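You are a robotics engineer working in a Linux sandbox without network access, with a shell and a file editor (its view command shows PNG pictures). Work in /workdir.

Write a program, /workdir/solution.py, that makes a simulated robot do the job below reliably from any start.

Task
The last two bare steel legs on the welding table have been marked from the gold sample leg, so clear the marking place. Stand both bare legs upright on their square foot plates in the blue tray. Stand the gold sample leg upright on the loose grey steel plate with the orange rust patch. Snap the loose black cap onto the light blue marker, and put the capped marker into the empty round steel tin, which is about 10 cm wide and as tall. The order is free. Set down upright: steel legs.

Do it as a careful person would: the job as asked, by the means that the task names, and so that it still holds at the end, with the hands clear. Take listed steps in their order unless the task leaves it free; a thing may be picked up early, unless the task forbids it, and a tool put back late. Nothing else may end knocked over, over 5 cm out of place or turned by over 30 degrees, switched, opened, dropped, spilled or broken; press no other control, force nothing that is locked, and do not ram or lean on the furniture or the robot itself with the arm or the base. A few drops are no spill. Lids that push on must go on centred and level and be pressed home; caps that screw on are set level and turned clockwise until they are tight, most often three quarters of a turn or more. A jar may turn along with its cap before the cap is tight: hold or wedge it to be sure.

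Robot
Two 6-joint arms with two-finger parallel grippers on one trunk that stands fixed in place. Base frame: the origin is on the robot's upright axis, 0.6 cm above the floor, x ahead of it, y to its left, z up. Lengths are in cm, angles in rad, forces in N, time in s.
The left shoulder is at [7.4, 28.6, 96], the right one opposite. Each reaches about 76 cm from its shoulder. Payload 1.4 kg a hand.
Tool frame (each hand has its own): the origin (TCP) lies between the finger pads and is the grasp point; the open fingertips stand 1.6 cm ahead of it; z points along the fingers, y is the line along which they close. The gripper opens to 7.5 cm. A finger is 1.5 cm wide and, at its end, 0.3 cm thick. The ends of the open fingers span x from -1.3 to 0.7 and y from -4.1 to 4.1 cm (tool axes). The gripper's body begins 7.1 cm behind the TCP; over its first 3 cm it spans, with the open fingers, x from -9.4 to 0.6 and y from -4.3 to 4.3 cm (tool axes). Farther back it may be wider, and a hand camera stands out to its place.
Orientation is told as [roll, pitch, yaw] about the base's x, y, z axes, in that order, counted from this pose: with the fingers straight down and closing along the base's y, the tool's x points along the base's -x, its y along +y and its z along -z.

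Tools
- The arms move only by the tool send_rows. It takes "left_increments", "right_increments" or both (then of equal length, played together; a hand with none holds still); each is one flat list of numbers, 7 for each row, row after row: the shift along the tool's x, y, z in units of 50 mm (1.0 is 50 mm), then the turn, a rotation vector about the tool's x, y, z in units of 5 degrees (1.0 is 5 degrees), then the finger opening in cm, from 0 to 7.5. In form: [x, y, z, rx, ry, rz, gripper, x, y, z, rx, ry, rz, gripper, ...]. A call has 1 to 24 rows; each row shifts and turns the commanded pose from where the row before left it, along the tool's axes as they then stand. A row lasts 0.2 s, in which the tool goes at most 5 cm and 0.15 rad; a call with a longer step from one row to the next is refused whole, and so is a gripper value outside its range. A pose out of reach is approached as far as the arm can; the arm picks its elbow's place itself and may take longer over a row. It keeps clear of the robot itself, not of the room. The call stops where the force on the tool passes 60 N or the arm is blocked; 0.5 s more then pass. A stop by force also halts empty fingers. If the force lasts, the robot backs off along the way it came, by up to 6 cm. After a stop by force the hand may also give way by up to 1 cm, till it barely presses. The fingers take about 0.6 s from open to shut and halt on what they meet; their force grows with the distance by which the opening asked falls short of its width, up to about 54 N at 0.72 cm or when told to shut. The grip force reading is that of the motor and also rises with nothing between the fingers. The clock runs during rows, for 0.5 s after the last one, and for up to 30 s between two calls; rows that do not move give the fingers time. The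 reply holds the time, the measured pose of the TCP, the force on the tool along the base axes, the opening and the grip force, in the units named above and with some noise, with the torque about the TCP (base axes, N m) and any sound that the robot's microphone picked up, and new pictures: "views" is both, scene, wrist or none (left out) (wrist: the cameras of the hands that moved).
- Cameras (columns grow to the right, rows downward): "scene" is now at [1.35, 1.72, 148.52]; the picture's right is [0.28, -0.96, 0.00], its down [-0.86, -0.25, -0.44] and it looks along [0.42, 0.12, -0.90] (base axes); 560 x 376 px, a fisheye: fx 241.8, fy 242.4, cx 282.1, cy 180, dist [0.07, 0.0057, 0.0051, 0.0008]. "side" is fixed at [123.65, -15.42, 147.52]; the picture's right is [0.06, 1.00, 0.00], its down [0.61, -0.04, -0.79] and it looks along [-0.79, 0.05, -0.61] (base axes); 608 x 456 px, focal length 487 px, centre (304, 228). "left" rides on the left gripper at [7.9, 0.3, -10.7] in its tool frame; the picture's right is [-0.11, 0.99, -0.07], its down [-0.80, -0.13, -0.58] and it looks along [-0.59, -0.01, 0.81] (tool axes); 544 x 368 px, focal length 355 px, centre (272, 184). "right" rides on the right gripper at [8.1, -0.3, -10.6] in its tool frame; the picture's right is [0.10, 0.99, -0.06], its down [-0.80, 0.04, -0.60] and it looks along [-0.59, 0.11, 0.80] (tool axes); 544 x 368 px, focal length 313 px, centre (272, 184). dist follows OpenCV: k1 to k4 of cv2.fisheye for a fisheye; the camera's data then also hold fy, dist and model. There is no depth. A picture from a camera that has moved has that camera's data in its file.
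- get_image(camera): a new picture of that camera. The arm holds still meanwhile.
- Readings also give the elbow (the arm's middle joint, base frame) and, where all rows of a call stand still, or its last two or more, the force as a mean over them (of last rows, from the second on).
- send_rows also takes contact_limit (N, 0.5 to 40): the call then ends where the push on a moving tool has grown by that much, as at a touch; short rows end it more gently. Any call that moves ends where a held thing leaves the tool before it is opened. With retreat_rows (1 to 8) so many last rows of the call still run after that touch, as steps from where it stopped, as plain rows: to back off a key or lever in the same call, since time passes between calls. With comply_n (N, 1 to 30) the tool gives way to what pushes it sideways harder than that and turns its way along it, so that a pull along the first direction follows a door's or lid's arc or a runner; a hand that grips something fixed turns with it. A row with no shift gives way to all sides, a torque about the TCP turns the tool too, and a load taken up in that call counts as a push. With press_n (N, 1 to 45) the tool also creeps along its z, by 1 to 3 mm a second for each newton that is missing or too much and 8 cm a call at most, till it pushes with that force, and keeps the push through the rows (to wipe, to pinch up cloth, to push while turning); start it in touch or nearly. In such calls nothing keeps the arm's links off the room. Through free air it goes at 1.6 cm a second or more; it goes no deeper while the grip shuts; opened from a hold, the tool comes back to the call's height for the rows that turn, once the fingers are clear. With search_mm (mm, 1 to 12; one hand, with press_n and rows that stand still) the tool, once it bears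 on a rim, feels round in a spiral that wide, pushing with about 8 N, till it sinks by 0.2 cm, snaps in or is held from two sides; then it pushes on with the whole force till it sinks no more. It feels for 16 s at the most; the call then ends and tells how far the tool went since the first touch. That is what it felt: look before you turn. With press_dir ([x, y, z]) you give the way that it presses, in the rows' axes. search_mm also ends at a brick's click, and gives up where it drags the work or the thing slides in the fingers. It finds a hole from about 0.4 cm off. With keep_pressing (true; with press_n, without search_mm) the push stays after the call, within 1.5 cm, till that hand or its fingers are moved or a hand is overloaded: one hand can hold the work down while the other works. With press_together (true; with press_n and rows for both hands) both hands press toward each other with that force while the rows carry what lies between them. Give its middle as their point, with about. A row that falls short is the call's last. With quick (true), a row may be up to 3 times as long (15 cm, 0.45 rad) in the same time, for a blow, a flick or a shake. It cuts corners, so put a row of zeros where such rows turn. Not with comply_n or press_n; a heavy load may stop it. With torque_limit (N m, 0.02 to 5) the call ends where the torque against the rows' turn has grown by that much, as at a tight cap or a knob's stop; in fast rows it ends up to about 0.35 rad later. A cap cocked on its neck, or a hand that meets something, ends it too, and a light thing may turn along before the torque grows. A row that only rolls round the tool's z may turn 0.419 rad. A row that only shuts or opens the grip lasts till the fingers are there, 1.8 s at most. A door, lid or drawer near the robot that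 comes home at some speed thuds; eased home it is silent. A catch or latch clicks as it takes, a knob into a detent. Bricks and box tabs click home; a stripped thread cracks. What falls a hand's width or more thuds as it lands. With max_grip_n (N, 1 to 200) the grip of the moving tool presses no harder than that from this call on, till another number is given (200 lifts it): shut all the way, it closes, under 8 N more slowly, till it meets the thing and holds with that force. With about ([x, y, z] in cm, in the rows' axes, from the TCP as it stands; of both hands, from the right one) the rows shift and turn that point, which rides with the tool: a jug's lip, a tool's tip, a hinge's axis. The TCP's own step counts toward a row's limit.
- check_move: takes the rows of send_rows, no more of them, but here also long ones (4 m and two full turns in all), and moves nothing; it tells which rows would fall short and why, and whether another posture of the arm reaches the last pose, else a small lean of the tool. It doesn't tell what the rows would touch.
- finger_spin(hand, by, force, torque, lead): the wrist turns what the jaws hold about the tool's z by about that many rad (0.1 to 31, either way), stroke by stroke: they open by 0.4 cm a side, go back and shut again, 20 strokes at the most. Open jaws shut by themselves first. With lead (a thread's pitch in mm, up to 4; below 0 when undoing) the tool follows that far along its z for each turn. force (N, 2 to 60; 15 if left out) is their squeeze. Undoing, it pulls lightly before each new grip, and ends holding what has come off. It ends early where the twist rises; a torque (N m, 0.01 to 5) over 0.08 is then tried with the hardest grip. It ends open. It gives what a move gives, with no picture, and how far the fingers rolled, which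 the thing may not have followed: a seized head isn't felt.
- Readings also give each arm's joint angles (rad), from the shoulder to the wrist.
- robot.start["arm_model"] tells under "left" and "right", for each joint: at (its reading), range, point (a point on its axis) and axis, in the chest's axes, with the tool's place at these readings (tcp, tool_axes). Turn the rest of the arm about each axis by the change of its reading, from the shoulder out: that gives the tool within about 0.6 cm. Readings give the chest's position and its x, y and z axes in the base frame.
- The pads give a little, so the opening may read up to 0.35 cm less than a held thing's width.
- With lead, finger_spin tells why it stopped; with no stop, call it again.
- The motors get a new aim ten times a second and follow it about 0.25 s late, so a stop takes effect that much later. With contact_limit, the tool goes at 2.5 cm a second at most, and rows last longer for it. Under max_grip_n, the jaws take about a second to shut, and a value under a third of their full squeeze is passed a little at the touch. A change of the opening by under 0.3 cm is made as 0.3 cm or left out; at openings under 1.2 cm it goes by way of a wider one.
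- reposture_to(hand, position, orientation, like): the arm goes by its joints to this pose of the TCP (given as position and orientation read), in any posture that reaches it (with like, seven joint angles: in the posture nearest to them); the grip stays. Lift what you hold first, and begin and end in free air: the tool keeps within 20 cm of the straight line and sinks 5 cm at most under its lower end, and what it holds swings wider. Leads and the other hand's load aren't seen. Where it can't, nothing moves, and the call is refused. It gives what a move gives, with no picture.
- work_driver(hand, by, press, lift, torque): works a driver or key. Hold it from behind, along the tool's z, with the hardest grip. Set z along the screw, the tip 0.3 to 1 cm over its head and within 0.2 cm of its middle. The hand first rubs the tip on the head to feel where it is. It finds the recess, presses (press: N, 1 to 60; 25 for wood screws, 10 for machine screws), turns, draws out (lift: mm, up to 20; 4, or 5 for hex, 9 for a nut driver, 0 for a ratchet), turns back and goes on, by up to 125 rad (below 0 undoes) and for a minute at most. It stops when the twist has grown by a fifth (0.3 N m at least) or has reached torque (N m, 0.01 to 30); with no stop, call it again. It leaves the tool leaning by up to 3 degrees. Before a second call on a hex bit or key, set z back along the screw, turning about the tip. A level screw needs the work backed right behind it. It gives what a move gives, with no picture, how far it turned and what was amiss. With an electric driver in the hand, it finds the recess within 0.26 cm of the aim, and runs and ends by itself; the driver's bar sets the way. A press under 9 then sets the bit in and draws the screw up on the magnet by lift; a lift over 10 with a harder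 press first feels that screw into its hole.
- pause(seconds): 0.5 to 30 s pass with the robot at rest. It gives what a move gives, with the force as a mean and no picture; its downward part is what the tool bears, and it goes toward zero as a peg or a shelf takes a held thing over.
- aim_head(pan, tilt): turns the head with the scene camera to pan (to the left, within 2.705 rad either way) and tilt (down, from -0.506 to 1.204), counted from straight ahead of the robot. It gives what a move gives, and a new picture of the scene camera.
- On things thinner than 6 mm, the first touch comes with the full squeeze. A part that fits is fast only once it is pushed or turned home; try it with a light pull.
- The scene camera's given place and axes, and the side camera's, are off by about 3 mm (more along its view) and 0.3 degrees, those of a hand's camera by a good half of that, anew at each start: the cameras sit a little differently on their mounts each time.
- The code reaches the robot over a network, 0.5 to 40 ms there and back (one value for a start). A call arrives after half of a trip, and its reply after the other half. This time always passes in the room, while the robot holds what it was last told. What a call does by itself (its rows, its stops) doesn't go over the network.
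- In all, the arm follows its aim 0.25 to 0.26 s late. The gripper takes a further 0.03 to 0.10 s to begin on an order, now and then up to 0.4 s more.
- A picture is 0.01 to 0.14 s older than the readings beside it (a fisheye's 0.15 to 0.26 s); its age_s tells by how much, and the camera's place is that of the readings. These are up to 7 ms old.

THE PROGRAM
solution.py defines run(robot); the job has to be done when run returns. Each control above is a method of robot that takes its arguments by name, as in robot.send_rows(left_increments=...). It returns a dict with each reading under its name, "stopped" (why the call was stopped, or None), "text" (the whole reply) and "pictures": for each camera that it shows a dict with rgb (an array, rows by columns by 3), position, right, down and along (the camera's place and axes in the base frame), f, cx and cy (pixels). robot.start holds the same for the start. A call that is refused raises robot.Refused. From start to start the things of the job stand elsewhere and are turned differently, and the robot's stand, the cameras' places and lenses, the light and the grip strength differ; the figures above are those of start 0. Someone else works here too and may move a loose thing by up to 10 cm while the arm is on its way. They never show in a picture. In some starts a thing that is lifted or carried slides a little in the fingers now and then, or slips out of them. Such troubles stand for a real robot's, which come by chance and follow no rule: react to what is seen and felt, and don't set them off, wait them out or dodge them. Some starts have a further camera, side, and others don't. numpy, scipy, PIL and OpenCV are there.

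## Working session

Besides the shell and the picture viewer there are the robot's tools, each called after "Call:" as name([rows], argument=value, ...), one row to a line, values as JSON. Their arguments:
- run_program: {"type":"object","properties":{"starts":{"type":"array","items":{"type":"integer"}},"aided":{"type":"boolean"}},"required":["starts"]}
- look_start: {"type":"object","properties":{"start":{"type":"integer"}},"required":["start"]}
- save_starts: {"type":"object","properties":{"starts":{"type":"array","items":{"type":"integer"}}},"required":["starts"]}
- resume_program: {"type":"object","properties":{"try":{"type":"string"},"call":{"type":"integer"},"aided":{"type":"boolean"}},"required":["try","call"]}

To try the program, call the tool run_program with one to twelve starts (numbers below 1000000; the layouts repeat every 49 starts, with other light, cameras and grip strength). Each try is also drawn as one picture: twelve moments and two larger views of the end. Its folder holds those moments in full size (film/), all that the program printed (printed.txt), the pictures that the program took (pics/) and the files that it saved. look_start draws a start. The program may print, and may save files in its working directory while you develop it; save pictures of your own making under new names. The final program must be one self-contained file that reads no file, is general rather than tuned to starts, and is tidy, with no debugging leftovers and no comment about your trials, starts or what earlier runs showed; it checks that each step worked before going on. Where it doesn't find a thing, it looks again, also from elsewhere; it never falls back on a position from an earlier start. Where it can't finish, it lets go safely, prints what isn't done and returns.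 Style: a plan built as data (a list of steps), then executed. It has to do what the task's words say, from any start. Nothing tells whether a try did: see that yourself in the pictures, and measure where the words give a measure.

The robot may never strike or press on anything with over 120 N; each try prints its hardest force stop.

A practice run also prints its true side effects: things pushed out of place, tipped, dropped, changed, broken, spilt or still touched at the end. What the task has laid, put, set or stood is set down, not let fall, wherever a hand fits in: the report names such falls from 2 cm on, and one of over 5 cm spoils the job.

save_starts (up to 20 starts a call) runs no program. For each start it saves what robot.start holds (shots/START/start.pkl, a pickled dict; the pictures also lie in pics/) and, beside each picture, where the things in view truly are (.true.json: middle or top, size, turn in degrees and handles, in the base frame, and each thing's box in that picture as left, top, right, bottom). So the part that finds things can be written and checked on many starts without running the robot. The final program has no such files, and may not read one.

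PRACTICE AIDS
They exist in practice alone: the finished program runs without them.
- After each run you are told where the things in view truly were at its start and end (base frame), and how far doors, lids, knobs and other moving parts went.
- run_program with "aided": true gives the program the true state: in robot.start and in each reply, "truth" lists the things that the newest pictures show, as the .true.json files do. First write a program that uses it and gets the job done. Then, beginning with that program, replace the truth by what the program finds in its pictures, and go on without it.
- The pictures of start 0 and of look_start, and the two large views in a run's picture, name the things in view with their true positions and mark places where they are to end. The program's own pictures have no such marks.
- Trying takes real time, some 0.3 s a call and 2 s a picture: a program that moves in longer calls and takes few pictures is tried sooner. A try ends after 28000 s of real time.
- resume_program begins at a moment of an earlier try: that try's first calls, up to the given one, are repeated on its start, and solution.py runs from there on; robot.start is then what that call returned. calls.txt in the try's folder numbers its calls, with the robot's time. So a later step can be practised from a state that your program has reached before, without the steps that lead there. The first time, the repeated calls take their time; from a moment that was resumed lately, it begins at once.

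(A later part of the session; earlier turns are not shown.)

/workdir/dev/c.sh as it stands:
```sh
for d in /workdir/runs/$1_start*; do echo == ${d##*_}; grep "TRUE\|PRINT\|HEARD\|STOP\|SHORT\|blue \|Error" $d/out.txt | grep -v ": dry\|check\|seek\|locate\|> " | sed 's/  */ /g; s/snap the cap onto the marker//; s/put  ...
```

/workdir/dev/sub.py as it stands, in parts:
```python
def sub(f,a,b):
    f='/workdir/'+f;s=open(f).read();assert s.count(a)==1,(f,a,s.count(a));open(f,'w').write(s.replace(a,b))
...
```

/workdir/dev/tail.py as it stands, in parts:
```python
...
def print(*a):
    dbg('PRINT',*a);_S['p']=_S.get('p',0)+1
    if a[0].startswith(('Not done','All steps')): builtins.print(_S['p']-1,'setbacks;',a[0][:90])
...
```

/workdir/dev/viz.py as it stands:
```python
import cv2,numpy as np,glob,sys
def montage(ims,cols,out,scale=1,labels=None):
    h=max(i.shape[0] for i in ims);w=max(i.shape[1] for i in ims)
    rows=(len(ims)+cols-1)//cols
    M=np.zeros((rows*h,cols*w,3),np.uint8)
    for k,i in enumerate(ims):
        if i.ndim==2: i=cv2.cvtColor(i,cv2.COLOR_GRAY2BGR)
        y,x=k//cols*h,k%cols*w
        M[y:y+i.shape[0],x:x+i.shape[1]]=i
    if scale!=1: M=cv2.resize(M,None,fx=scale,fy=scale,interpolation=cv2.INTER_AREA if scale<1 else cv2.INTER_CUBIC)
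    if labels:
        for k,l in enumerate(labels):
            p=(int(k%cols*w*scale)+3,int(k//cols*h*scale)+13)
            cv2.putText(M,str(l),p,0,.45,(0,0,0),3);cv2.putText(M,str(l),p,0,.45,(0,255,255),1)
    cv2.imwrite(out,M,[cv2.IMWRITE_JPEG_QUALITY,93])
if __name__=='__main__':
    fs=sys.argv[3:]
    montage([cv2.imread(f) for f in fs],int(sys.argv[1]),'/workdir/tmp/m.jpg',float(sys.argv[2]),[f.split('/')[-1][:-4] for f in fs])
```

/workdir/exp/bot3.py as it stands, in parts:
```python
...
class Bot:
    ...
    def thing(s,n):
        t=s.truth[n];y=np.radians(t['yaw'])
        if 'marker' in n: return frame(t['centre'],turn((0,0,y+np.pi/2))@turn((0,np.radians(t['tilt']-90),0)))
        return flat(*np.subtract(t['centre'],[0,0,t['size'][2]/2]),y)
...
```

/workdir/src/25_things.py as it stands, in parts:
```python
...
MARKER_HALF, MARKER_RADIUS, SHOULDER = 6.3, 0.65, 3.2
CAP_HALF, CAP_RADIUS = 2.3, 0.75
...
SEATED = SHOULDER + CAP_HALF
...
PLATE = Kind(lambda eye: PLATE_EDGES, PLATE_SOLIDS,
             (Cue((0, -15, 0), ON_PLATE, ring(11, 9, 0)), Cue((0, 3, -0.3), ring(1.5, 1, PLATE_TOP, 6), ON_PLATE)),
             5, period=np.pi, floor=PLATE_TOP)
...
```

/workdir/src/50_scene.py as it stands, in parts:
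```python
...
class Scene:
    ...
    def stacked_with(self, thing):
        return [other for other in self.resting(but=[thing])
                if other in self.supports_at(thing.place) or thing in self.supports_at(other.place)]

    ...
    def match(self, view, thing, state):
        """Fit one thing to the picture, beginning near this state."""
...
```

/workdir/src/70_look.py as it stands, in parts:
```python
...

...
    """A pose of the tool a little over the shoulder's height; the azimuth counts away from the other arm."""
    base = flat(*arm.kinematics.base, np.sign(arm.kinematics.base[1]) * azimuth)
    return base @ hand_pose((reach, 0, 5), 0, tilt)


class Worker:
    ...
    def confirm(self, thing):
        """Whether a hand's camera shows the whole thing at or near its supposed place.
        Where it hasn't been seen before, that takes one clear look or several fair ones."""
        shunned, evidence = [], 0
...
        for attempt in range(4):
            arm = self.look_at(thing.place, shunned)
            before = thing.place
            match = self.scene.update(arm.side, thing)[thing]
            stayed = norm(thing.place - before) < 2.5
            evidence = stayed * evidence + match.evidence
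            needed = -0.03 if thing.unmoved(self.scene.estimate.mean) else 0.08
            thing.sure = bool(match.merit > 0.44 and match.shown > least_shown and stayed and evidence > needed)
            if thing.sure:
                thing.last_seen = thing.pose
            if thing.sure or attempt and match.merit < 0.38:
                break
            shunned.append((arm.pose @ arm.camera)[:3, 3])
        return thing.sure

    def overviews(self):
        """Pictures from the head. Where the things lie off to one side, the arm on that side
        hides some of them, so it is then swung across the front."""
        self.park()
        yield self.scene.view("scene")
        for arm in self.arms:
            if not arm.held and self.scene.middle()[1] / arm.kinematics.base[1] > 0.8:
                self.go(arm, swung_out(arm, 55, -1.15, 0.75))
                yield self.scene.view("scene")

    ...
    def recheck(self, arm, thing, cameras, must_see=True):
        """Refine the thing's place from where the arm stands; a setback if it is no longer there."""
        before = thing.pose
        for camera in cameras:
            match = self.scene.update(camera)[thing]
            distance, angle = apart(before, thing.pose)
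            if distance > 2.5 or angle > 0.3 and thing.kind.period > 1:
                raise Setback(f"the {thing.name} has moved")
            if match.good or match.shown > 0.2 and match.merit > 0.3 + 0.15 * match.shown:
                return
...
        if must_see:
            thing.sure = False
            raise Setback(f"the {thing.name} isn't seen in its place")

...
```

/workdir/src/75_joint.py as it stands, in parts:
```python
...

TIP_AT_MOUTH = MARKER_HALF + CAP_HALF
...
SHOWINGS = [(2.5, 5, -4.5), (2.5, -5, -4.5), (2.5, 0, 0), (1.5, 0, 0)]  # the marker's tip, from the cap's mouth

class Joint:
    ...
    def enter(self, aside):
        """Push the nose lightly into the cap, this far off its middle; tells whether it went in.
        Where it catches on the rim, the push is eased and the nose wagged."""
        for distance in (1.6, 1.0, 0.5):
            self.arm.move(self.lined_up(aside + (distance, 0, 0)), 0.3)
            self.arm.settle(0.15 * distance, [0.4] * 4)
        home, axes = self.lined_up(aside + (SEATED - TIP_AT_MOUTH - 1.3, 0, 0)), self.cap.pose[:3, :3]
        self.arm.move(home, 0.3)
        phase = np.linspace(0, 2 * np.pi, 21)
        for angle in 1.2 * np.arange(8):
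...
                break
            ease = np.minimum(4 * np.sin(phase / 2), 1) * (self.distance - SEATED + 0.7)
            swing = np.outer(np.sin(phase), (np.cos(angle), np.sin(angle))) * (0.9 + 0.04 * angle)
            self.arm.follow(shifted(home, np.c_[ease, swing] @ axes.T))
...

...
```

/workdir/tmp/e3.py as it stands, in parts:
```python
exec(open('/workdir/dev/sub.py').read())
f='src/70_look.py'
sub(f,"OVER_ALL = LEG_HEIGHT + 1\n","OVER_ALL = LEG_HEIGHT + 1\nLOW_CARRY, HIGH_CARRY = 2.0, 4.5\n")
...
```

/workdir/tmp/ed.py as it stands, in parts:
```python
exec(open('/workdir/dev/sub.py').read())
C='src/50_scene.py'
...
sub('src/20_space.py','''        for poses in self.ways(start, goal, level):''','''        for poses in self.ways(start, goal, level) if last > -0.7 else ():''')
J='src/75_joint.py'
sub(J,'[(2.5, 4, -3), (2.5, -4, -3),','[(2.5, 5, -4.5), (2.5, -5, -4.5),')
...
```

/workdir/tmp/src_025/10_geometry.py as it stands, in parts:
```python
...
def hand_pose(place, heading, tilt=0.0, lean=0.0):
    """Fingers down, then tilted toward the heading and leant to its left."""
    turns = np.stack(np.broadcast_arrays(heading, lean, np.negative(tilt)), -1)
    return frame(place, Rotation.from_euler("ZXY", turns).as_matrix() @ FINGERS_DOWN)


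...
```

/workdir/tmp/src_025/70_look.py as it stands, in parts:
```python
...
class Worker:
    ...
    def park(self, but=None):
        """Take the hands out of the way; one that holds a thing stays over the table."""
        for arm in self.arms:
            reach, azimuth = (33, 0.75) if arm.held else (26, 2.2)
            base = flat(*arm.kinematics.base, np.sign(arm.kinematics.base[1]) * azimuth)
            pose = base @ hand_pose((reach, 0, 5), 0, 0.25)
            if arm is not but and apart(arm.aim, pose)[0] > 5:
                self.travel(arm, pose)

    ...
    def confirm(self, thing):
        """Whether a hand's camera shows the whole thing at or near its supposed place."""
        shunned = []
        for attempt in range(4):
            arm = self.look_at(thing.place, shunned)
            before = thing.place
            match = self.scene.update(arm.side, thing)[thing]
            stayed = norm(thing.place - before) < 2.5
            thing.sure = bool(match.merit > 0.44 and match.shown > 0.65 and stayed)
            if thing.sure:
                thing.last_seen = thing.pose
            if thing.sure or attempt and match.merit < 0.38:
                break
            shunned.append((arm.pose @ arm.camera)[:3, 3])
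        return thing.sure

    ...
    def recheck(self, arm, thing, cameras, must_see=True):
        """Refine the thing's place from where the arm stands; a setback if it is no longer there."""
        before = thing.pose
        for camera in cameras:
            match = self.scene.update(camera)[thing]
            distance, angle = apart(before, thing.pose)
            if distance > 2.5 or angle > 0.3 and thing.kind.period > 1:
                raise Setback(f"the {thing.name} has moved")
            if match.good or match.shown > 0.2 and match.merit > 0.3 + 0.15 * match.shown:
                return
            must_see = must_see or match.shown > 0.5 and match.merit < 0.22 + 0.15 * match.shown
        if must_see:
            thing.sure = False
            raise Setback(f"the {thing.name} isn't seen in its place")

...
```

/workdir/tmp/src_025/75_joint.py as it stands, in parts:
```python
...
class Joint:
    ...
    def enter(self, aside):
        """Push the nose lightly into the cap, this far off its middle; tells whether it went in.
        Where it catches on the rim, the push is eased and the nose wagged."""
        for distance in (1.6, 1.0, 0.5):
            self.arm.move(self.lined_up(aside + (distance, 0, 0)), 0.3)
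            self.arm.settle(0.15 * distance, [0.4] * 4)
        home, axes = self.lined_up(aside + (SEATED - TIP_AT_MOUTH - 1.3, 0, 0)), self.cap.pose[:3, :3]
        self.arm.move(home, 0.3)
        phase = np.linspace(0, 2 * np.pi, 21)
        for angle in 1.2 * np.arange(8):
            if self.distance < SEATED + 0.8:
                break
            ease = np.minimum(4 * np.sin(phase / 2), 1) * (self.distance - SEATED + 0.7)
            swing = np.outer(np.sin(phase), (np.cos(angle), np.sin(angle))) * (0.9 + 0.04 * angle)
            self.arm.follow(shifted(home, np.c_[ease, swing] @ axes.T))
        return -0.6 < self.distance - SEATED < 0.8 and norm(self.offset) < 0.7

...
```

```bash
cd /workdir && grep -n "def swung_out" -A5 src/70_look.py && cat > /tmp/e.py <<'E'
exec(open('/workdir/dev/sub.py').read())
f='src/70_look.py'
sub(f,'def swung_out(arm, reach, azimuth):','def swung_out(arm, reach, azimuth, tilt=0.25):')
sub(f,'hand_pose((reach, 0, 5), 0, 0.25)','hand_pose((reach, 0, 5), 0, tilt)')
sub(f,'swung_out(arm, 50, -1.1)','swung_out(arm, 55, -1.15, 0.75)')
sub(f,'''        shunned, evidence = [], 0
''','''        shunned, evidence = [], 0
        least_shown = 0.45 if thing.kind is PLATE and self.scene.stacked_with(thing) else 0.65
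''')
sub(f,'match.merit > 0.44 and match.shown > 0.65 and stayed','match.merit > 0.44 and match.shown > least_shown and stayed')
sub(f,'''            must_see = must_see or match.shown > 0.5 and match.merit < 0.22 + 0.15 * match.shown
''','''            faint = thing.kind is PLATE and camera == "scene"
            must_see = must_see or not faint and match.shown > 0.5 and match.merit < 0.22 + 0.15 * match.shown
''')
f='src/75_joint.py'
sub(f,'''TIP_AT_MOUTH = MARKER_HALF + CAP_HALF
''','''TIP_AT_MOUTH = MARKER_HALF + CAP_HALF
NOSE_IN = SEATED + 1.2
''')
sub(f,'if self.distance < SEATED + 0.8:','if self.distance < NOSE_IN:')
sub(f,'return -0.6 < self.distance - SEATED < 0.8 and norm(self.offset) < 0.7','return SEATED - 0.7 < self.distance < NOSE_IN and norm(self.offset) < 0.7')
E
python3 /tmp/e.py && ./build.sh; grep -h "TRUE enter" runs/01[5-9]*/out.txt runs/02[0-2]*/out.txt | sed 's/.*TRUE enter //; s/  */ /g' | head -3
```

```text
9:def swung_out(arm, reach, azimuth):
10-    """A pose of the tool a little over the shoulder's height; the azimuth counts away from the other arm."""
11-    base = flat(*arm.kinematics.base, np.sign(arm.kinematics.base[1]) * azimuth)
12-    return base @ hand_pose((reach, 0, 5), 0, 0.25)
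13-
14-
```

Call:
run_program(starts=[321,305,335,331,332,333,334,336,338,340,341,342], aided=true)

```text
start 321: the program ran to its end; ended at 1030 s after 429 calls; force stops 0; side effects: none; picture: runs/028_start321/film.png
truly, at the start (base frame, cm): fresh steel leg middle [3.7, -67.6, 81.9], turned -66.0 degrees; blue steel tray top [26.7, -77.2, 73.2], turned -82.0 degrees; marked steel leg middle [65.6, -57.0, 81.9], turned 48.0 degrees; gold sample leg middle [4.8, -89.0, 81.9], turned -1.0 degrees; rusty plate middle [5.2, -46.6, 73.2], turned -173.0 degrees; marker middle [18.4, -50.4, 73.6], turned -158.0 degrees; quench tin middle [51.7, -32.2, 78.0], turned 61.0 degrees; marker cap middle [25.7, -42.6, 73.7], turned -176.0 degrees
truly, at the end (base frame, cm): fresh steel leg middle [25.6, -71.7, 82.3], turned -82.0 degrees; blue steel tray top [26.7, -77.2, 73.2], turned -82.0 degrees; marked steel leg middle [30.4, -83.0, 82.3], turned 8.0 degrees; gold sample leg middle [3.7, -47.2, 82.4], turned 7.0 degrees; rusty plate middle [5.0, -46.9, 73.2], turned -172.0 degrees; marker middle [51.8, -32.2, 78.6], turned -167.0 degrees; quench tin middle [51.8, -32.3, 78.0], turned 61.0 degrees; tape scrap middle [-37.2, -60.0, 73.1], its own corners [[-36.1, -58.2, 73.0], [-39.3, -59.7, 73.4], [-38.3, -61.8, 73.4], [-35.1, -60.4, 73.0]], 100% lying open
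truly, parts that move: drill chuck turns from 0 (shut) to 360 (open) degrees: 0 at the start, 0 to 0 on the way, 0 at the end; drill switch turns from 0 (shut) to 90 (open) degrees: 0 at the start, 0 to 0 on the way, 0 at the end; drill quill slides from 0 (shut) to 53 (open) mm: -0 at the start, -0 to -0 on the way, -0 at the end; drill feed lever turns from 0 (shut) to 150 (open) degrees: -0 at the start, -0 to -0 on the way, -0 at the end
2 setbacks; All steps are done.

start 305: the program ran to its end; ended at 868 s after 360 calls; force stops 0; side effects: none; picture: runs/028_start305/film.png
truly, at the start (base frame, cm): fresh steel leg middle [27.2, -58.4, 80.8], turned -125.0 degrees; blue steel tray top [55.1, -50.1, 72.2], turned -136.0 degrees; marked steel leg middle [74.3, -20.7, 80.8], turned -32.0 degrees; gold sample leg middle [34.8, -83.5, 80.8], turned -127.0 degrees; rusty plate middle [13.9, -49.8, 72.2], turned 47.0 degrees; marker middle [26.1, -37.4, 72.6], turned -132.0 degrees; quench tin middle [37.6, -11.1, 76.9], turned 14.0 degrees; marker cap middle [29.3, -24.1, 72.6], turned -142.0 degrees; slotted angle iron middle [-0.8, -86.8, 73.2], turned -108.0 degrees
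truly, at the end (base frame, cm): fresh steel leg middle [48.9, -52.5, 81.2], turned -135.0 degrees; blue steel tray top [55.1, -50.1, 72.2], turned -136.0 degrees; marked steel leg middle [61.5, -48.3, 81.2], turned -136.0 degrees; gold sample leg middle [12.8, -50.7, 81.3], turned 137.0 degrees; rusty plate middle [13.9, -49.9, 72.2], turned 47.0 degrees; marker middle [38.6, -12.0, 78.0], turned -141.0 degrees; quench tin middle [37.6, -11.1, 76.9], turned 14.0 degrees; tape scrap middle [-13.0, -73.8, 72.1], its own corners [[-13.1, -71.6, 71.9], [-15.0, -74.6, 72.4], [-13.0, -75.9, 72.4], [-11.1, -72.9, 71.9]], 100% lying open; slotted angle iron middle [-0.8, -86.8, 73.2], turned -108.0 degrees
truly, parts that move: drill chuck turns from 0 (shut) to 360 (open) degrees: 0 at the start, 0 to 0 on the way, 0 at the end
0 setbacks; All steps are done.

start 335: the program ran to its end; ended at 863 s after 348 calls; force stops 0; side effects: none; picture: runs/028_start335/film.png
truly, at the start (base frame, cm): fresh steel leg middle [29.7, -46.0, 80.8], turned 62.0 degrees; blue steel tray top [61.2, -45.6, 72.1], turned 45.0 degrees; marked steel leg middle [73.9, -5.0, 80.8], turned 43.0 degrees; gold sample leg middle [33.0, -60.1, 80.8], turned 135.0 degrees; rusty plate middle [18.2, -35.2, 72.1], turned 113.0 degrees; marker middle [33.9, -30.4, 72.5], turned -118.0 degrees; quench tin middle [45.7, -6.8, 76.9], turned -4.0 degrees; marker cap middle [31.7, -20.1, 72.6], turned -136.0 degrees
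truly, at the end (base frame, cm): fresh steel leg middle [55.3, -47.9, 81.2], turned 46.0 degrees; blue steel tray top [61.2, -45.6, 72.1], turned 45.0 degrees; marked steel leg middle [63.6, -39.3, 81.2], turned -44.0 degrees; gold sample leg middle [18.7, -36.6, 81.3], turned 114.0 degrees; rusty plate middle [18.2, -35.2, 72.1], turned 113.0 degrees; marker middle [45.8, -7.2, 77.5], turned -81.0 degrees; quench tin middle [45.7, -6.8, 76.9], turned -4.0 degrees; tape scrap middle [-5.7, -73.6, 72.0], its own corners [[-6.0, -71.5, 71.9], [-7.6, -74.7, 72.4], [-5.4, -75.7, 72.4], [-3.8, -72.6, 71.9]], 100% lying open; slotted angle iron middle [3.8, -84.1, 73.1], turned -73.0 degrees; torch trigger middle [-19.2, -70.5, 60.9], slid to -0.0 (shut 0.0, open 0.5)
truly, parts that move: torch trigger slides from 0 (shut) to 5 (open) mm: -0 at the start, -0 to -0 on the way, -0 at the end; drill chuck turns from 0 (shut) to 360 (open) degrees: 0 at the start, 0 to 0 on the way, 0 at the end; drill quill slides from 0 (shut) to 53 (open) mm: -0 at the start, -0 to -0 on the way, -0 at the end; drill switch turns from 0 (shut) to 90 (open) degrees: 0 at the start, 0 to 0 on the way, 0 at the end
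0 setbacks; All steps are done.

start 331: the program ran to its end; ended at 843 s after 363 calls; force stops 0; side effects: none; picture: runs/028_start331/film.png
truly, at the start (base frame, cm): fresh steel leg middle [58.2, -20.6, 81.4], turned -32.0 degrees; blue steel tray top [65.4, 2.7, 72.7], turned -89.0 degrees; marked steel leg middle [56.9, 32.0, 81.4], turned 127.0 degrees; gold sample leg middle [81.8, -26.1, 81.4], turned 5.0 degrees; rusty plate middle [40.2, -29.7, 72.7], turned 168.0 degrees; marker middle [44.4, -11.4, 73.1], turned -95.0 degrees; quench tin middle [43.0, 14.1, 77.5], turned -96.0 degrees; marker cap middle [34.8, -1.8, 73.2], turned -88.0 degrees; tape scrap middle [50.4, -65.2, 72.6], its own corners [[48.6, -64.0, 72.5], [50.0, -67.3, 72.9], [52.2, -66.4, 72.9], [50.8, -63.1, 72.5]], 100% lying open
truly, at the end (base frame, cm): fresh steel leg middle [62.8, -3.4, 81.8], turned 1.0 degrees; blue steel tray top [65.4, 2.7, 72.7], turned -89.0 degrees; marked steel leg middle [62.0, 8.3, 81.8], turned -179.0 degrees; gold sample leg middle [40.7, -29.9, 81.9], turned -12.0 degrees; rusty plate middle [40.2, -29.7, 72.7], turned 168.0 degrees; marker middle [43.2, 15.2, 79.2], turned -13.0 degrees; quench tin middle [43.0, 14.1, 77.5], turned -96.0 degrees
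truly, parts that move: drill switch turns from 0 (shut) to 90 (open) degrees: 0 at the start, 0 to 0 on the way, 0 at the end; torch trigger slides from 0 (shut) to 5 (open) mm: -0 at the start, -0 to -0 on the way, -0 at the end; drill chuck turns from 0 (shut) to 360 (open) degrees: 0 at the start, 0 to 0 on the way, 0 at the end; drill feed lever turns from 0 (shut) to 150 (open) degrees: -0 at the start, -0 to -0 on the way, -0 at the end
0 setbacks; All steps are done.

start 332: the program ran to its end; ended at 1142 s after 450 calls; force stops 0; side effects: none; picture: runs/028_start332/film.png
truly, at the start (base frame, cm): fresh steel leg middle [53.0, -28.9, 81.4], turned -76.0 degrees; blue steel tray top [73.7, 8.9, 72.7], turned 68.0 degrees; marked steel leg middle [56.7, 43.0, 81.4], turned 83.0 degrees; gold sample leg middle [65.5, -14.9, 81.4], turned 11.0 degrees; rusty plate middle [27.3, -7.1, 72.7], turned -99.0 degrees; marker middle [44.1, -4.0, 73.1], turned -87.0 degrees; quench tin middle [43.0, 17.1, 77.5], turned 101.0 degrees; marker cap middle [36.8, 6.7, 73.2], turned -92.0 degrees; tape scrap middle [47.1, -57.8, 72.6], its own corners [[45.4, -56.4, 72.5], [46.4, -59.8, 73.0], [48.7, -59.1, 73.0], [47.7, -55.7, 72.5]], 100% lying open; torch trigger middle [35.2, -64.8, 61.5], slid to -0.0 (shut 0.0, open 0.5)
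truly, at the end (base frame, cm): fresh steel leg middle [79.0, 13.0, 81.8], turned -22.0 degrees; blue steel tray top [73.7, 8.9, 72.7], turned 68.0 degrees; marked steel leg middle [68.6, 4.3, 81.8], turned 68.0 degrees; gold sample leg middle [27.3, -6.3, 81.9], turned 81.0 degrees; rusty plate middle [27.3, -7.1, 72.7], turned -99.0 degrees; marker middle [43.5, 15.1, 79.7], turned -80.0 degrees; quench tin middle [43.1, 17.0, 77.5], turned 101.0 degrees
truly, parts that move: torch trigger slides from 0 (shut) to 5 (open) mm: -0 at the start, -0 to -0 on the way, -0 at the end; drill switch turns from 0 (shut) to 90 (open) degrees: 0 at the start, 0 to 0 on the way, 0 at the end
1 setbacks; All steps are done.

start 333: the program ran to its end; ended at 740 s after 335 calls; force stops 0; side effects: none; picture: runs/028_start333/film.png
truly, at the start (base frame, cm): fresh steel leg middle [51.7, -34.8, 81.5], turned -130.0 degrees; blue steel tray top [65.0, -4.0, 72.8], turned -81.0 degrees; marked steel leg middle [49.1, 39.3, 81.5], turned 93.0 degrees; gold sample leg middle [69.0, -32.6, 81.5], turned 31.0 degrees; rusty plate middle [28.8, -26.6, 72.8], turned -71.0 degrees; marker middle [43.0, -7.7, 73.2], turned -106.0 degrees; quench tin middle [42.9, 24.6, 77.6], turned -27.0 degrees; marker cap middle [34.1, 0.6, 73.3], turned -95.0 degrees; tape scrap middle [41.2, -64.3, 72.7], its own corners [[39.6, -62.9, 72.6], [40.5, -66.3, 73.0], [42.8, -65.7, 73.0], [41.9, -62.3, 72.6]], 100% lying open
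truly, at the end (base frame, cm): fresh steel leg middle [63.2, -10.3, 81.9], turned -81.0 degrees; blue steel tray top [65.0, -4.0, 72.8], turned -81.0 degrees; marked steel leg middle [61.7, 1.8, 81.9], turned 9.0 degrees; gold sample leg middle [28.4, -26.6, 82.0], turned 108.0 degrees; rusty plate middle [28.8, -26.6, 72.8], turned -71.0 degrees; marker middle [43.3, 23.5, 79.2], turned -81.0 degrees; quench tin middle [43.0, 24.4, 77.6], turned -27.0 degrees
truly, parts that move: torch trigger slides from 0 (shut) to 5 (open) mm: -0 at the start, -0 to -0 on the way, -0 at the end; drill switch turns from 0 (shut) to 90 (open) degrees: 0 at the start, 0 to 0 on the way, 0 at the end; drill chuck turns from 0 (shut) to 360 (open) degrees: 0 at the start, 0 to 0 on the way, 0 at the end
0 setbacks; All steps are done.

start 334: the program ran to its end; ended at 837 s after 370 calls; force stops 0; side effects: none; picture: runs/028_start334/film.png
truly, at the start (base frame, cm): fresh steel leg middle [50.0, -26.1, 80.7], turned -33.0 degrees; blue steel tray top [65.0, -7.0, 72.0], turned 72.0 degrees; marked steel leg middle [50.6, 31.8, 80.7], turned -139.0 degrees; gold sample leg middle [64.9, -32.1, 80.7], turned -126.0 degrees; rusty plate middle [32.4, -16.4, 72.0], turned 74.0 degrees; marker middle [38.9, -3.1, 72.4], turned -93.0 degrees; quench tin middle [37.3, 26.8, 76.8], turned 104.0 degrees; marker cap middle [32.9, 3.9, 72.5], turned -94.0 degrees; tape scrap middle [40.9, -60.9, 71.9], its own corners [[39.3, -59.5, 71.8], [40.3, -62.9, 72.3], [42.6, -62.2, 72.3], [41.6, -58.8, 71.8]], 100% lying open; slotted angle iron middle [52.1, -68.1, 73.1], turned -69.0 degrees; electrode stub middle [55.8, -59.1, 72.0], turned -110.0 degrees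; torch trigger middle [28.8, -67.5, 60.8], slid to -0.0 (shut 0.0, open 0.5)
truly, at the end (base frame, cm): fresh steel leg middle [60.3, -11.9, 81.1], turned -19.0 degrees; blue steel tray top [65.0, -7.0, 72.0], turned 72.0 degrees; marked steel leg middle [66.9, -1.5, 81.1], turned -108.0 degrees; gold sample leg middle [30.4, -16.0, 81.2], turned 158.0 degrees; rusty plate middle [31.2, -15.8, 72.0], turned 67.0 degrees; marker middle [38.5, 27.4, 78.5], turned 108.0 degrees; quench tin middle [37.5, 26.9, 76.8], turned 104.0 degrees
truly, parts that move: torch trigger slides from 0 (shut) to 5 (open) mm: -0 at the start, -0 to -0 on the way, -0 at the end
2 setbacks; All steps are done.

start 336: the program ran to its end; ended at 1024 s after 403 calls; force stops 0; side effects: none; picture: runs/028_start336/film.png
truly, at the start (base frame, cm): fresh steel leg middle [50.9, -27.6, 81.4], turned -69.0 degrees; blue steel tray top [65.5, -3.0, 72.8], turned 91.0 degrees; marked steel leg middle [65.0, 38.5, 81.4], turned 2.0 degrees; gold sample leg middle [71.8, -28.4, 81.4], turned 80.0 degrees; rusty plate middle [33.5, -24.9, 72.8], turned 164.0 degrees; marker middle [44.6, -4.2, 73.2], turned -88.0 degrees; quench tin middle [41.4, 24.9, 77.5], turned -66.0 degrees; marker cap middle [37.6, 3.2, 73.2], turned -96.0 degrees; tape scrap middle [43.4, -61.8, 72.7], its own corners [[41.8, -60.4, 72.5], [42.6, -63.8, 73.0], [44.9, -63.3, 73.0], [44.1, -59.8, 72.5]], 100% lying open
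truly, at the end (base frame, cm): fresh steel leg middle [62.8, -9.2, 81.8], turned 2.0 degrees; blue steel tray top [65.5, -3.0, 72.8], turned 91.0 degrees; marked steel leg middle [65.6, 2.7, 81.8], turned 0.0 degrees; gold sample leg middle [33.4, -25.2, 81.9], turned 163.0 degrees; rusty plate middle [33.5, -24.9, 72.8], turned 164.0 degrees; marker middle [42.4, 27.0, 79.7], turned -5.0 degrees; quench tin middle [41.7, 25.1, 77.5], turned -66.0 degrees
truly, parts that move: torch trigger slides from 0 (shut) to 5 (open) mm: -0 at the start, -0 to -0 on the way, -0 at the end; drill switch turns from 0 (shut) to 90 (open) degrees: 0 at the start, 0 to 0 on the way, 0 at the end
2 setbacks; All steps are done.

start 338: the program ran to its end; ended at 780 s after 331 calls; force stops 0; side effects: none; picture: runs/028_start338/film.png
truly, at the start (base frame, cm): fresh steel leg middle [54.6, -25.2, 80.7], turned 53.0 degrees; blue steel tray top [69.3, 2.2, 72.0], turned -75.0 degrees; marked steel leg middle [60.9, 32.6, 80.7], turned -23.0 degrees; gold sample leg middle [73.6, -24.8, 80.7], turned 179.0 degrees; rusty plate middle [31.9, -13.3, 72.0], turned 176.0 degrees; marker middle [44.2, -1.4, 72.4], turned -87.0 degrees; quench tin middle [33.8, 23.7, 76.8], turned -18.0 degrees; marker cap middle [37.8, 5.0, 72.5], turned -96.0 degrees; tape scrap middle [43.9, -60.0, 72.0], its own corners [[42.4, -58.6, 71.8], [43.2, -62.0, 72.3], [45.5, -61.4, 72.3], [44.7, -58.0, 71.8]], 100% lying open
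truly, at the end (base frame, cm): fresh steel leg middle [68.4, -4.3, 81.1], turned 15.0 degrees; blue steel tray top [69.3, 2.2, 72.0], turned -75.0 degrees; marked steel leg middle [68.1, 7.9, 81.1], turned -74.0 degrees; gold sample leg middle [32.0, -13.5, 81.2], turned -94.0 degrees; rusty plate middle [31.9, -13.3, 72.0], turned 176.0 degrees; marker middle [35.0, 25.7, 79.1], turned 74.0 degrees; quench tin middle [33.9, 23.9, 76.8], turned -18.0 degrees
truly, parts that move: torch trigger slides from 0 (shut) to 5 (open) mm: -0 at the start, -0 to -0 on the way, -0 at the end
0 setbacks; All steps are done.

start 340: the program ran to its end; ended at 948 s after 370 calls; force stops 0; side effects: none; picture: runs/028_start340/film.png
truly, at the start (base frame, cm): fresh steel leg middle [58.6, -23.8, 79.9], turned -70.0 degrees; blue steel tray top [70.2, 17.9, 71.3], turned -16.0 degrees; marked steel leg middle [42.4, 36.8, 79.9], turned 88.0 degrees; gold sample leg middle [71.4, -22.8, 79.9], turned 83.0 degrees; rusty plate middle [30.4, -15.7, 71.3], turned 113.0 degrees; marker middle [42.7, -0.9, 71.7], turned -86.0 degrees; quench tin middle [23.9, 21.2, 76.0], turned -180.0 degrees; marker cap middle [34.9, 8.7, 71.7], turned -89.0 degrees; tape scrap middle [49.2, -55.0, 71.2], its own corners [[47.5, -53.8, 71.0], [48.8, -57.1, 71.5], [51.0, -56.2, 71.5], [49.7, -52.9, 71.0]], 100% lying open; torch trigger middle [37.8, -62.8, 60.0], slid to -0.0 (shut 0.0, open 0.5); welding torch middle [40.3, -63.9, 60.0], turned -89.0 degrees
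truly, at the end (base frame, cm): fresh steel leg middle [77.4, 18.9, 80.3], turned -15.0 degrees; blue steel tray top [70.2, 17.9, 71.3], turned -16.0 degrees; marked steel leg middle [63.4, 16.6, 80.3], turned -15.0 degrees; gold sample leg middle [29.8, -16.0, 80.4], turned 112.0 degrees; rusty plate middle [30.4, -15.7, 71.3], turned 113.0 degrees; marker middle [24.3, 19.7, 77.7], turned -70.0 degrees; quench tin middle [24.1, 20.6, 76.0], turned -180.0 degrees
truly, parts that move: torch trigger slides from 0 (shut) to 5 (open) mm: -0 at the start, -0 to -0 on the way, -0 at the end; drill switch turns from 0 (shut) to 90 (open) degrees: 0 at the start, 0 to 0 on the way, 0 at the end; drill chuck turns from 0 (shut) to 360 (open) degrees: 0 at the start, 0 to 0 on the way, 0 at the end
0 setbacks; All steps are done.

start 341: the program ran to its end; ended at 659 s after 298 calls; force stops 0; side effects: none; picture: runs/028_start341/film.png
truly, at the start (base frame, cm): fresh steel leg middle [60.4, -26.3, 79.9], turned 26.0 degrees; blue steel tray top [66.5, 1.8, 71.3], turned -79.0 degrees; marked steel leg middle [53.0, 29.1, 79.9], turned 108.0 degrees; gold sample leg middle [53.1, -38.0, 79.9], turned -108.0 degrees; rusty plate middle [31.3, -26.3, 71.3], turned 169.0 degrees; marker middle [42.1, -8.3, 71.7], turned -75.0 degrees; quench tin middle [42.9, 11.0, 76.0], turned 102.0 degrees; marker cap middle [33.7, -1.2, 71.7], turned -95.0 degrees; tape scrap middle [41.0, -66.1, 71.2], its own corners [[39.4, -64.7, 71.1], [40.3, -68.1, 71.5], [42.6, -67.5, 71.5], [41.7, -64.1, 71.1]], 100% lying open
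truly, at the end (base frame, cm): fresh steel leg middle [65.0, -4.4, 80.3], turned 12.0 degrees; blue steel tray top [66.5, 1.8, 71.3], turned -79.0 degrees; marked steel leg middle [65.1, 7.3, 80.3], turned -169.0 degrees; gold sample leg middle [32.8, -26.4, 80.4], turned -102.0 degrees; rusty plate middle [31.3, -26.3, 71.3], turned 169.0 degrees; marker middle [42.0, 10.1, 77.7], turned 17.0 degrees; quench tin middle [42.9, 11.0, 76.0], turned 102.0 degrees
truly, parts that move: drill switch turns from 0 (shut) to 90 (open) degrees: 0 at the start, 0 to 0 on the way, 0 at the end; torch trigger slides from 0 (shut) to 5 (open) mm: -0 at the start, -0 to -0 on the way, -0 at the end; drill chuck turns from 0 (shut) to 360 (open) degrees: 0 at the start, 0 to 0 on the way, 0 at the end
0 setbacks; All steps are done.

start 342: the program ran to its end; ended at 778 s after 344 calls; force stops 0; side effects: welder plug on the floor; picture: runs/028_start342/film.png
truly, at the start (base frame, cm): fresh steel leg middle [56.4, -21.5, 80.3], turned 22.0 degrees; blue steel tray top [73.7, 9.8, 71.6], turned 108.0 degrees; marked steel leg middle [53.1, 43.6, 80.3], turned -164.0 degrees; gold sample leg middle [83.2, -29.7, 80.3], turned -77.0 degrees; rusty plate middle [30.6, -12.8, 71.7], turned 5.0 degrees; marker middle [41.8, 0.4, 72.0], turned -95.0 degrees; quench tin middle [49.9, 21.6, 76.4], turned -42.0 degrees; marker cap middle [34.7, 8.0, 72.1], turned -91.0 degrees; tape scrap middle [45.9, -56.3, 71.6], its own corners [[44.2, -55.0, 71.4], [45.3, -58.4, 71.9], [47.6, -57.6, 71.9], [46.5, -54.3, 71.4]], 100% lying open; torch trigger middle [34.1, -63.6, 60.4], slid to -0.0 (shut 0.0, open 0.5); welding torch middle [36.6, -64.7,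 60.4], turned -91.0 degrees
truly, at the end (base frame, cm): fresh steel leg middle [72.8, 3.1, 80.7], turned 18.0 degrees; blue steel tray top [73.7, 9.8, 71.6], turned 108.0 degrees; marked steel leg middle [68.5, 14.4, 80.7], turned -162.0 degrees; gold sample leg middle [30.5, -12.8, 80.8], turned 95.0 degrees; rusty plate middle [30.6, -12.8, 71.7], turned 5.0 degrees; marker middle [50.9, 23.4, 78.6], turned 76.0 degrees; quench tin middle [49.9, 21.6, 76.4], turned -42.0 degrees
truly, parts that move: torch trigger slides from 0 (shut) to 5 (open) mm: -0 at the start, -0 to -0 on the way, -0 at the end; drill switch turns from 0 (shut) to 90 (open) degrees: 0 at the start, 0 to 0 on the way, 0 at the end; drill chuck turns from 0 (shut) to 360 (open) degrees: 0 at the start, 0 to 0 on the way, 0 at the end; drill quill slides from 0 (shut) to 53 (open) mm: -0 at the start, -0 to -0 on the way, -0 at the end; drill feed lever turns from 0 (shut) to 150 (open) degrees: -0 at the start, -0 to -0 on the way, -0 at the end
1 setbacks; All steps are done.
```

```bash
cd /workdir; cp -r src tmp/src_028; sh dev/c.sh 028 | grep -v "enter.*True\|blue\|HEARD snap\|press\|All steps"; grep -l "welder plug" -r shots runs --include=*.json --include=*.txt | head; cat runs/028_start342/printed.txt; ls -d runs/*start48 runs/*start97 runs/*start146 runs/*start195 runs/*start244 runs/*start293 2>/dev/null
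```

```text
== start305
== start321
[174] SHORT reach, approached as far as the arm can: row 2 (row 2: the arm would meet the robot's body; short by 0.4 cm 
[175] PRINT : a pose was out of reach
[355] STOP stopped in row 6 (right hand): the held thing left the tool; the commanded pose is now the measured one
[356] PRINT gold leg on the rusty plate: stopped in row 6 (right hand): the held thing left the tool; the commanded pose
== start331
== start332
[299] PRINT : the cap didn't snap on
== start333
== start334
[106] STOP stopped in row 6 (left hand): the held thing left the tool; the commanded pose is now the measured one
[107] PRINT second bare leg in the tray: stopped in row 6 (left hand): the held thing left the tool; the commanded pose 
[313] PRINT gold leg on the rusty plate: the gold leg slid or caught on something
== start335
== start336
[53] PRINT first bare leg in the tray: the first bare leg isn't seen in its place
[205] PRINT : the fingers missed the marker
== start338
== start340
== start341
== start342
[2] HEARD pop, thud None
[245] PRINT gold leg on the rusty plate: the gold leg isn't seen in its place
1 setbacks; All steps are done.
```

View /workdir/runs/028_start342/film.png

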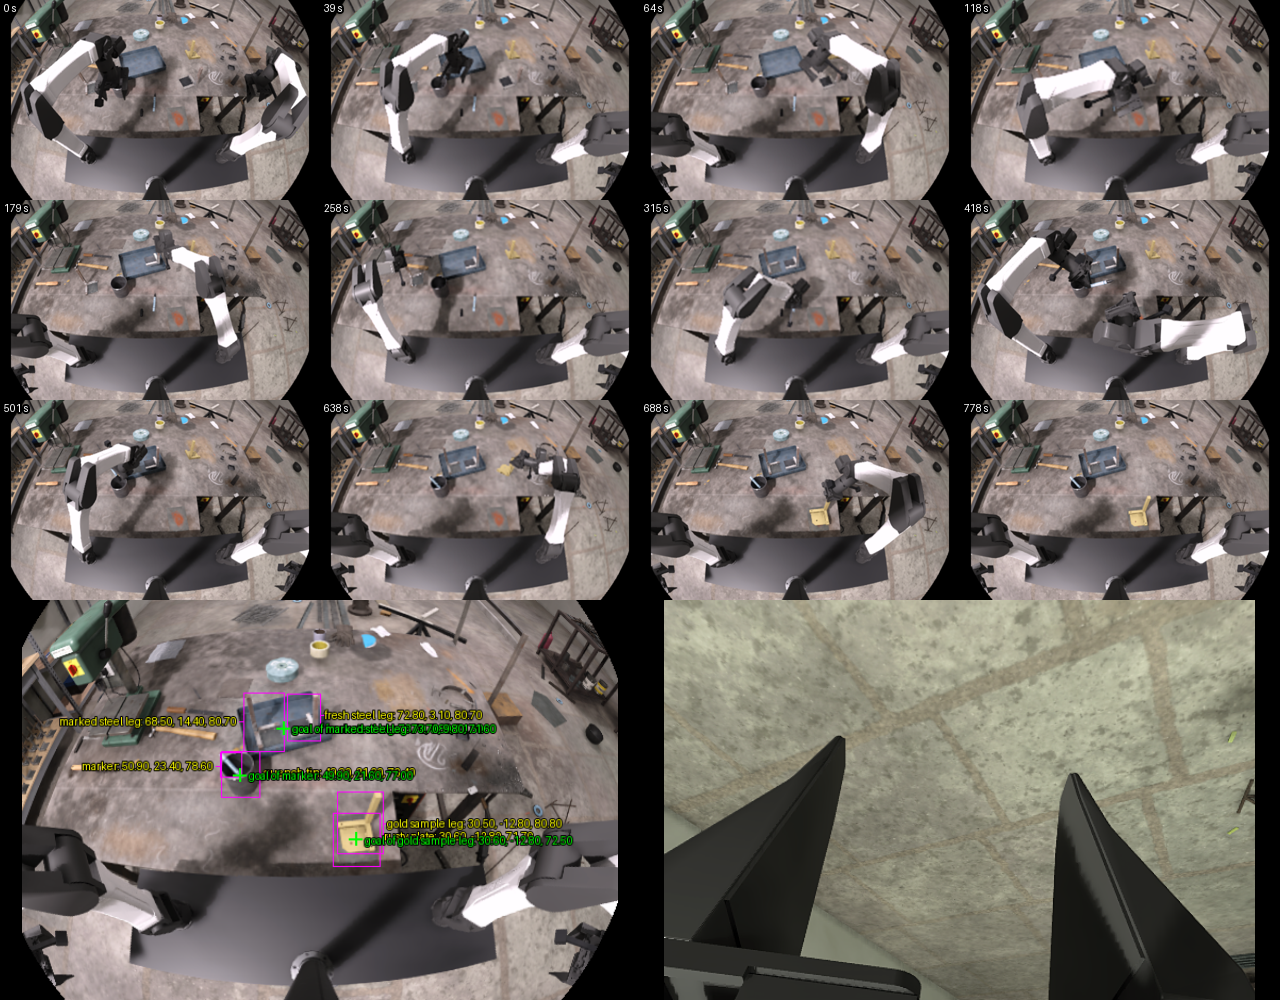

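```bash
cd /workdir && ls runs/028_start342/pics | head -8; ls runs/028_start342/film; head -5 runs/028_start342/calls.txt | cut -c1-200; ls shots/48/pics; python3 - <<'E'
import pickle
L=pickle.load(open('/workdir/runs/028_start342/log.pkl','rb'))
for i in range(0,5):
    x=L[i][2];print(i,L[i][0],{k:len(v)//7 for k,v in L[i][1].items() if 'incr' in k},x['time'],x['left_position'],x['left_force'],x['left_elbow'],x['right_position'],x.get('heard'))
E
```

```text
000_left.json
000_left.png
000_right.json
000_right.png
000_scene.json
000_scene.png
000_side.json
000_side.png
00_0s.png
01_39s.png
02_64s.png
03_118s.png
04_179s.png
05_258s.png
06_315s.png
07_418s.png
08_501s.png
09_638s.png
10_688s.png
11_778s.png
1 5.4 s send_rows
2 9.1 s send_rows
3 14.4 s send_rows
4 17.1 s send_rows
5 17.1 s get_image
000_left.json
000_left.png
000_left.true.json
000_right.json
000_right.png
000_right.true.json
000_scene.json
000_scene.png
000_scene.true.json
000_side.json
000_side.png
000_side.true.json
0 start {} 0.0 [29.12, 16.0, 100.56] [0.1, 0.9, -0.5] [11.07, 27.4, 122.08] [26.97, -45.12, 100.34] None
1 send_rows {'left_increments': 24} 5.4 [14.83, 54.62, 100.78] [1.7, 2.7, 3.3] [6.5, 31.51, 122.39] [26.97, -45.13, 100.34] None
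2 send_rows {'left_increments': 16} 9.1 [-9.13, 50.88, 100.9] [0.8, 0.5, -0.6] [6.62, 29.2, 122.21] [26.97, -45.12, 100.34] pop, thud
3 send_rows {'right_increments': 24} 14.4 [-9.13, 50.88, 100.9] [0.4, -0.4, -0.8] [6.62, 29.2, 122.21] [0.32, -55.22, 100.8] None
4 send_rows {'right_increments': 11} 17.1 [-9.13, 50.88, 100.9] [1.0, -0.2, 0.1] [6.62, 29.2, 122.21] [-9.23, -51.03, 100.96] None
```

```bash
cd /workdir && cat runs/028_start342/pics/000_side.json | head -c 600; python3 dev/viz.py 2 1.25 runs/028_start342/pics/000_side.png runs/028_start342/pics/000_scene.png
```

```text
{"position": [121.0, -4.54, 165.03], "right": [0.0781, 0.9969, 0.0], "down": [0.781, -0.0612, -0.6215], "along": [-0.6196, 0.0486, -0.7834], "f": 531.3, "cx": 304.0, "cy": 228.0, "age_s": 0.032}
```

View /workdir/tmp/m.jpg

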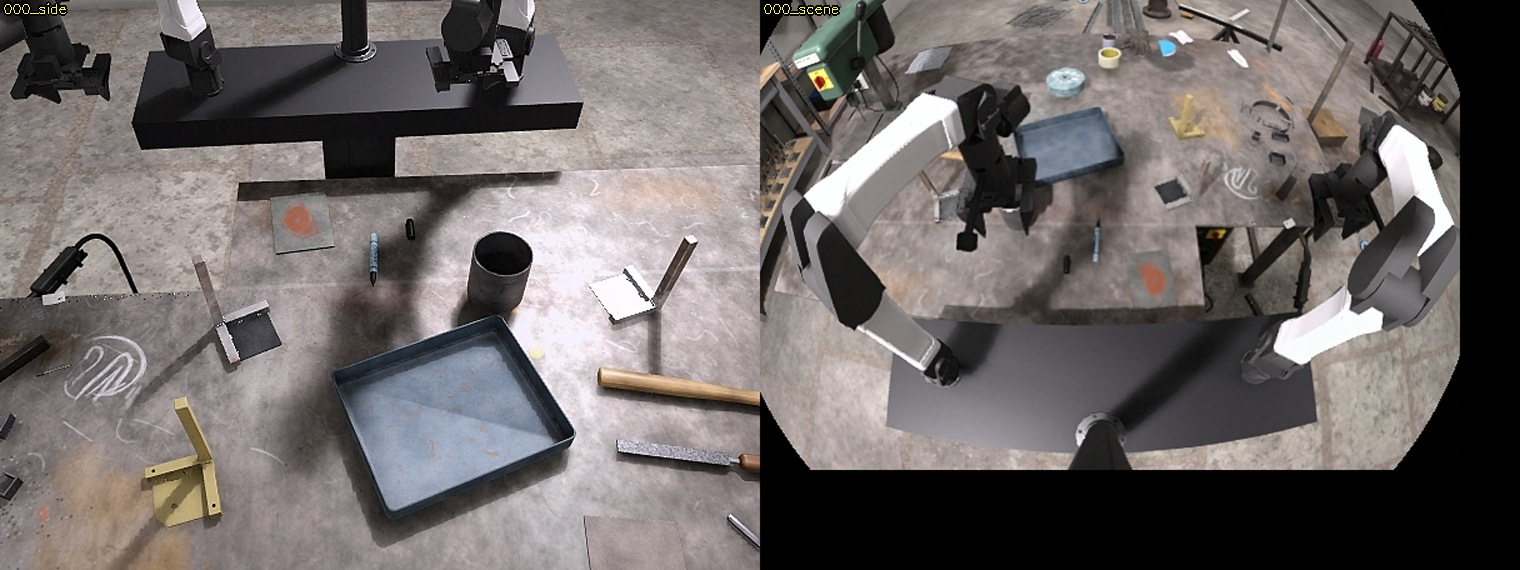

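```bash
cd /workdir && cat > solution.py <<'E'
def run(robot):
    for _ in range(8):
        reply = robot.pause(seconds=2)
        print(reply["time"], reply.get("heard"))
E
```

```text
(no output)
```

Call:
run_program(starts=[342], aided=true)

```text
start 342: the program ran to its end; ended at 20 s after 8 calls; force stops 0; side effects: welder plug was pushed out of place; welder plug is still touched; picture: runs/029_start342/film.png
truly, at the start (base frame, cm): fresh steel leg middle [56.4, -21.5, 80.3], turned 22.0 degrees; blue steel tray top [73.7, 9.8, 71.6], turned 108.0 degrees; marked steel leg middle [53.1, 43.6, 80.3], turned -164.0 degrees; gold sample leg middle [83.2, -29.7, 80.3], turned -77.0 degrees; rusty plate middle [30.6, -12.8, 71.7], turned 5.0 degrees; marker middle [41.8, 0.4, 72.0], turned -95.0 degrees; quench tin middle [49.9, 21.6, 76.4], turned -42.0 degrees; marker cap middle [34.7, 8.0, 72.1], turned -91.0 degrees; tape scrap middle [45.9, -56.3, 71.6], its own corners [[44.2, -55.0, 71.4], [45.3, -58.4, 71.9], [47.6, -57.6, 71.9], [46.5, -54.3, 71.4]], 100% lying open; torch trigger middle [34.1, -63.6, 60.4], slid to -0.0 (shut 0.0, open 0.5); welding torch middle [36.6, -64.7, 60.4], turned -91.0 degrees
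truly, at the end (base frame, cm): fresh steel leg middle [56.4, -21.5, 80.3], turned 22.0 degrees; blue steel tray top [73.7, 9.8, 71.6], turned 108.0 degrees; marked steel leg middle [53.1, 43.6, 80.3], turned -164.0 degrees; gold sample leg middle [83.2, -29.7, 80.3], turned -77.0 degrees; rusty plate middle [30.6, -12.8, 71.7], turned 5.0 degrees; marker middle [41.8, 0.4, 72.0], turned -95.0 degrees; quench tin middle [49.9, 21.6, 76.4], turned -42.0 degrees; marker cap middle [34.7, 8.0, 72.1], turned -91.0 degrees; tape scrap middle [45.9, -56.3, 71.6], its own corners [[44.2, -55.0, 71.4], [45.3, -58.4, 71.9], [47.6, -57.6, 71.9], [46.5, -54.3, 71.4]], 100% lying open; torch trigger middle [34.1, -63.6, 60.4], slid to -0.0 (shut 0.0, open 0.5); welding torch middle [36.6, -64.7, 60.4], turned -91.0 degrees
truly, parts that move: torch trigger slides from 0 (shut) to 5 (open) mm: -0 at the start, -0 to -0 on the way, -0 at the end
2.5 None
5.0 pop
7.5 thud
10.1 None
12.6 None
15.1 None
17.6 None
20.1 None
```

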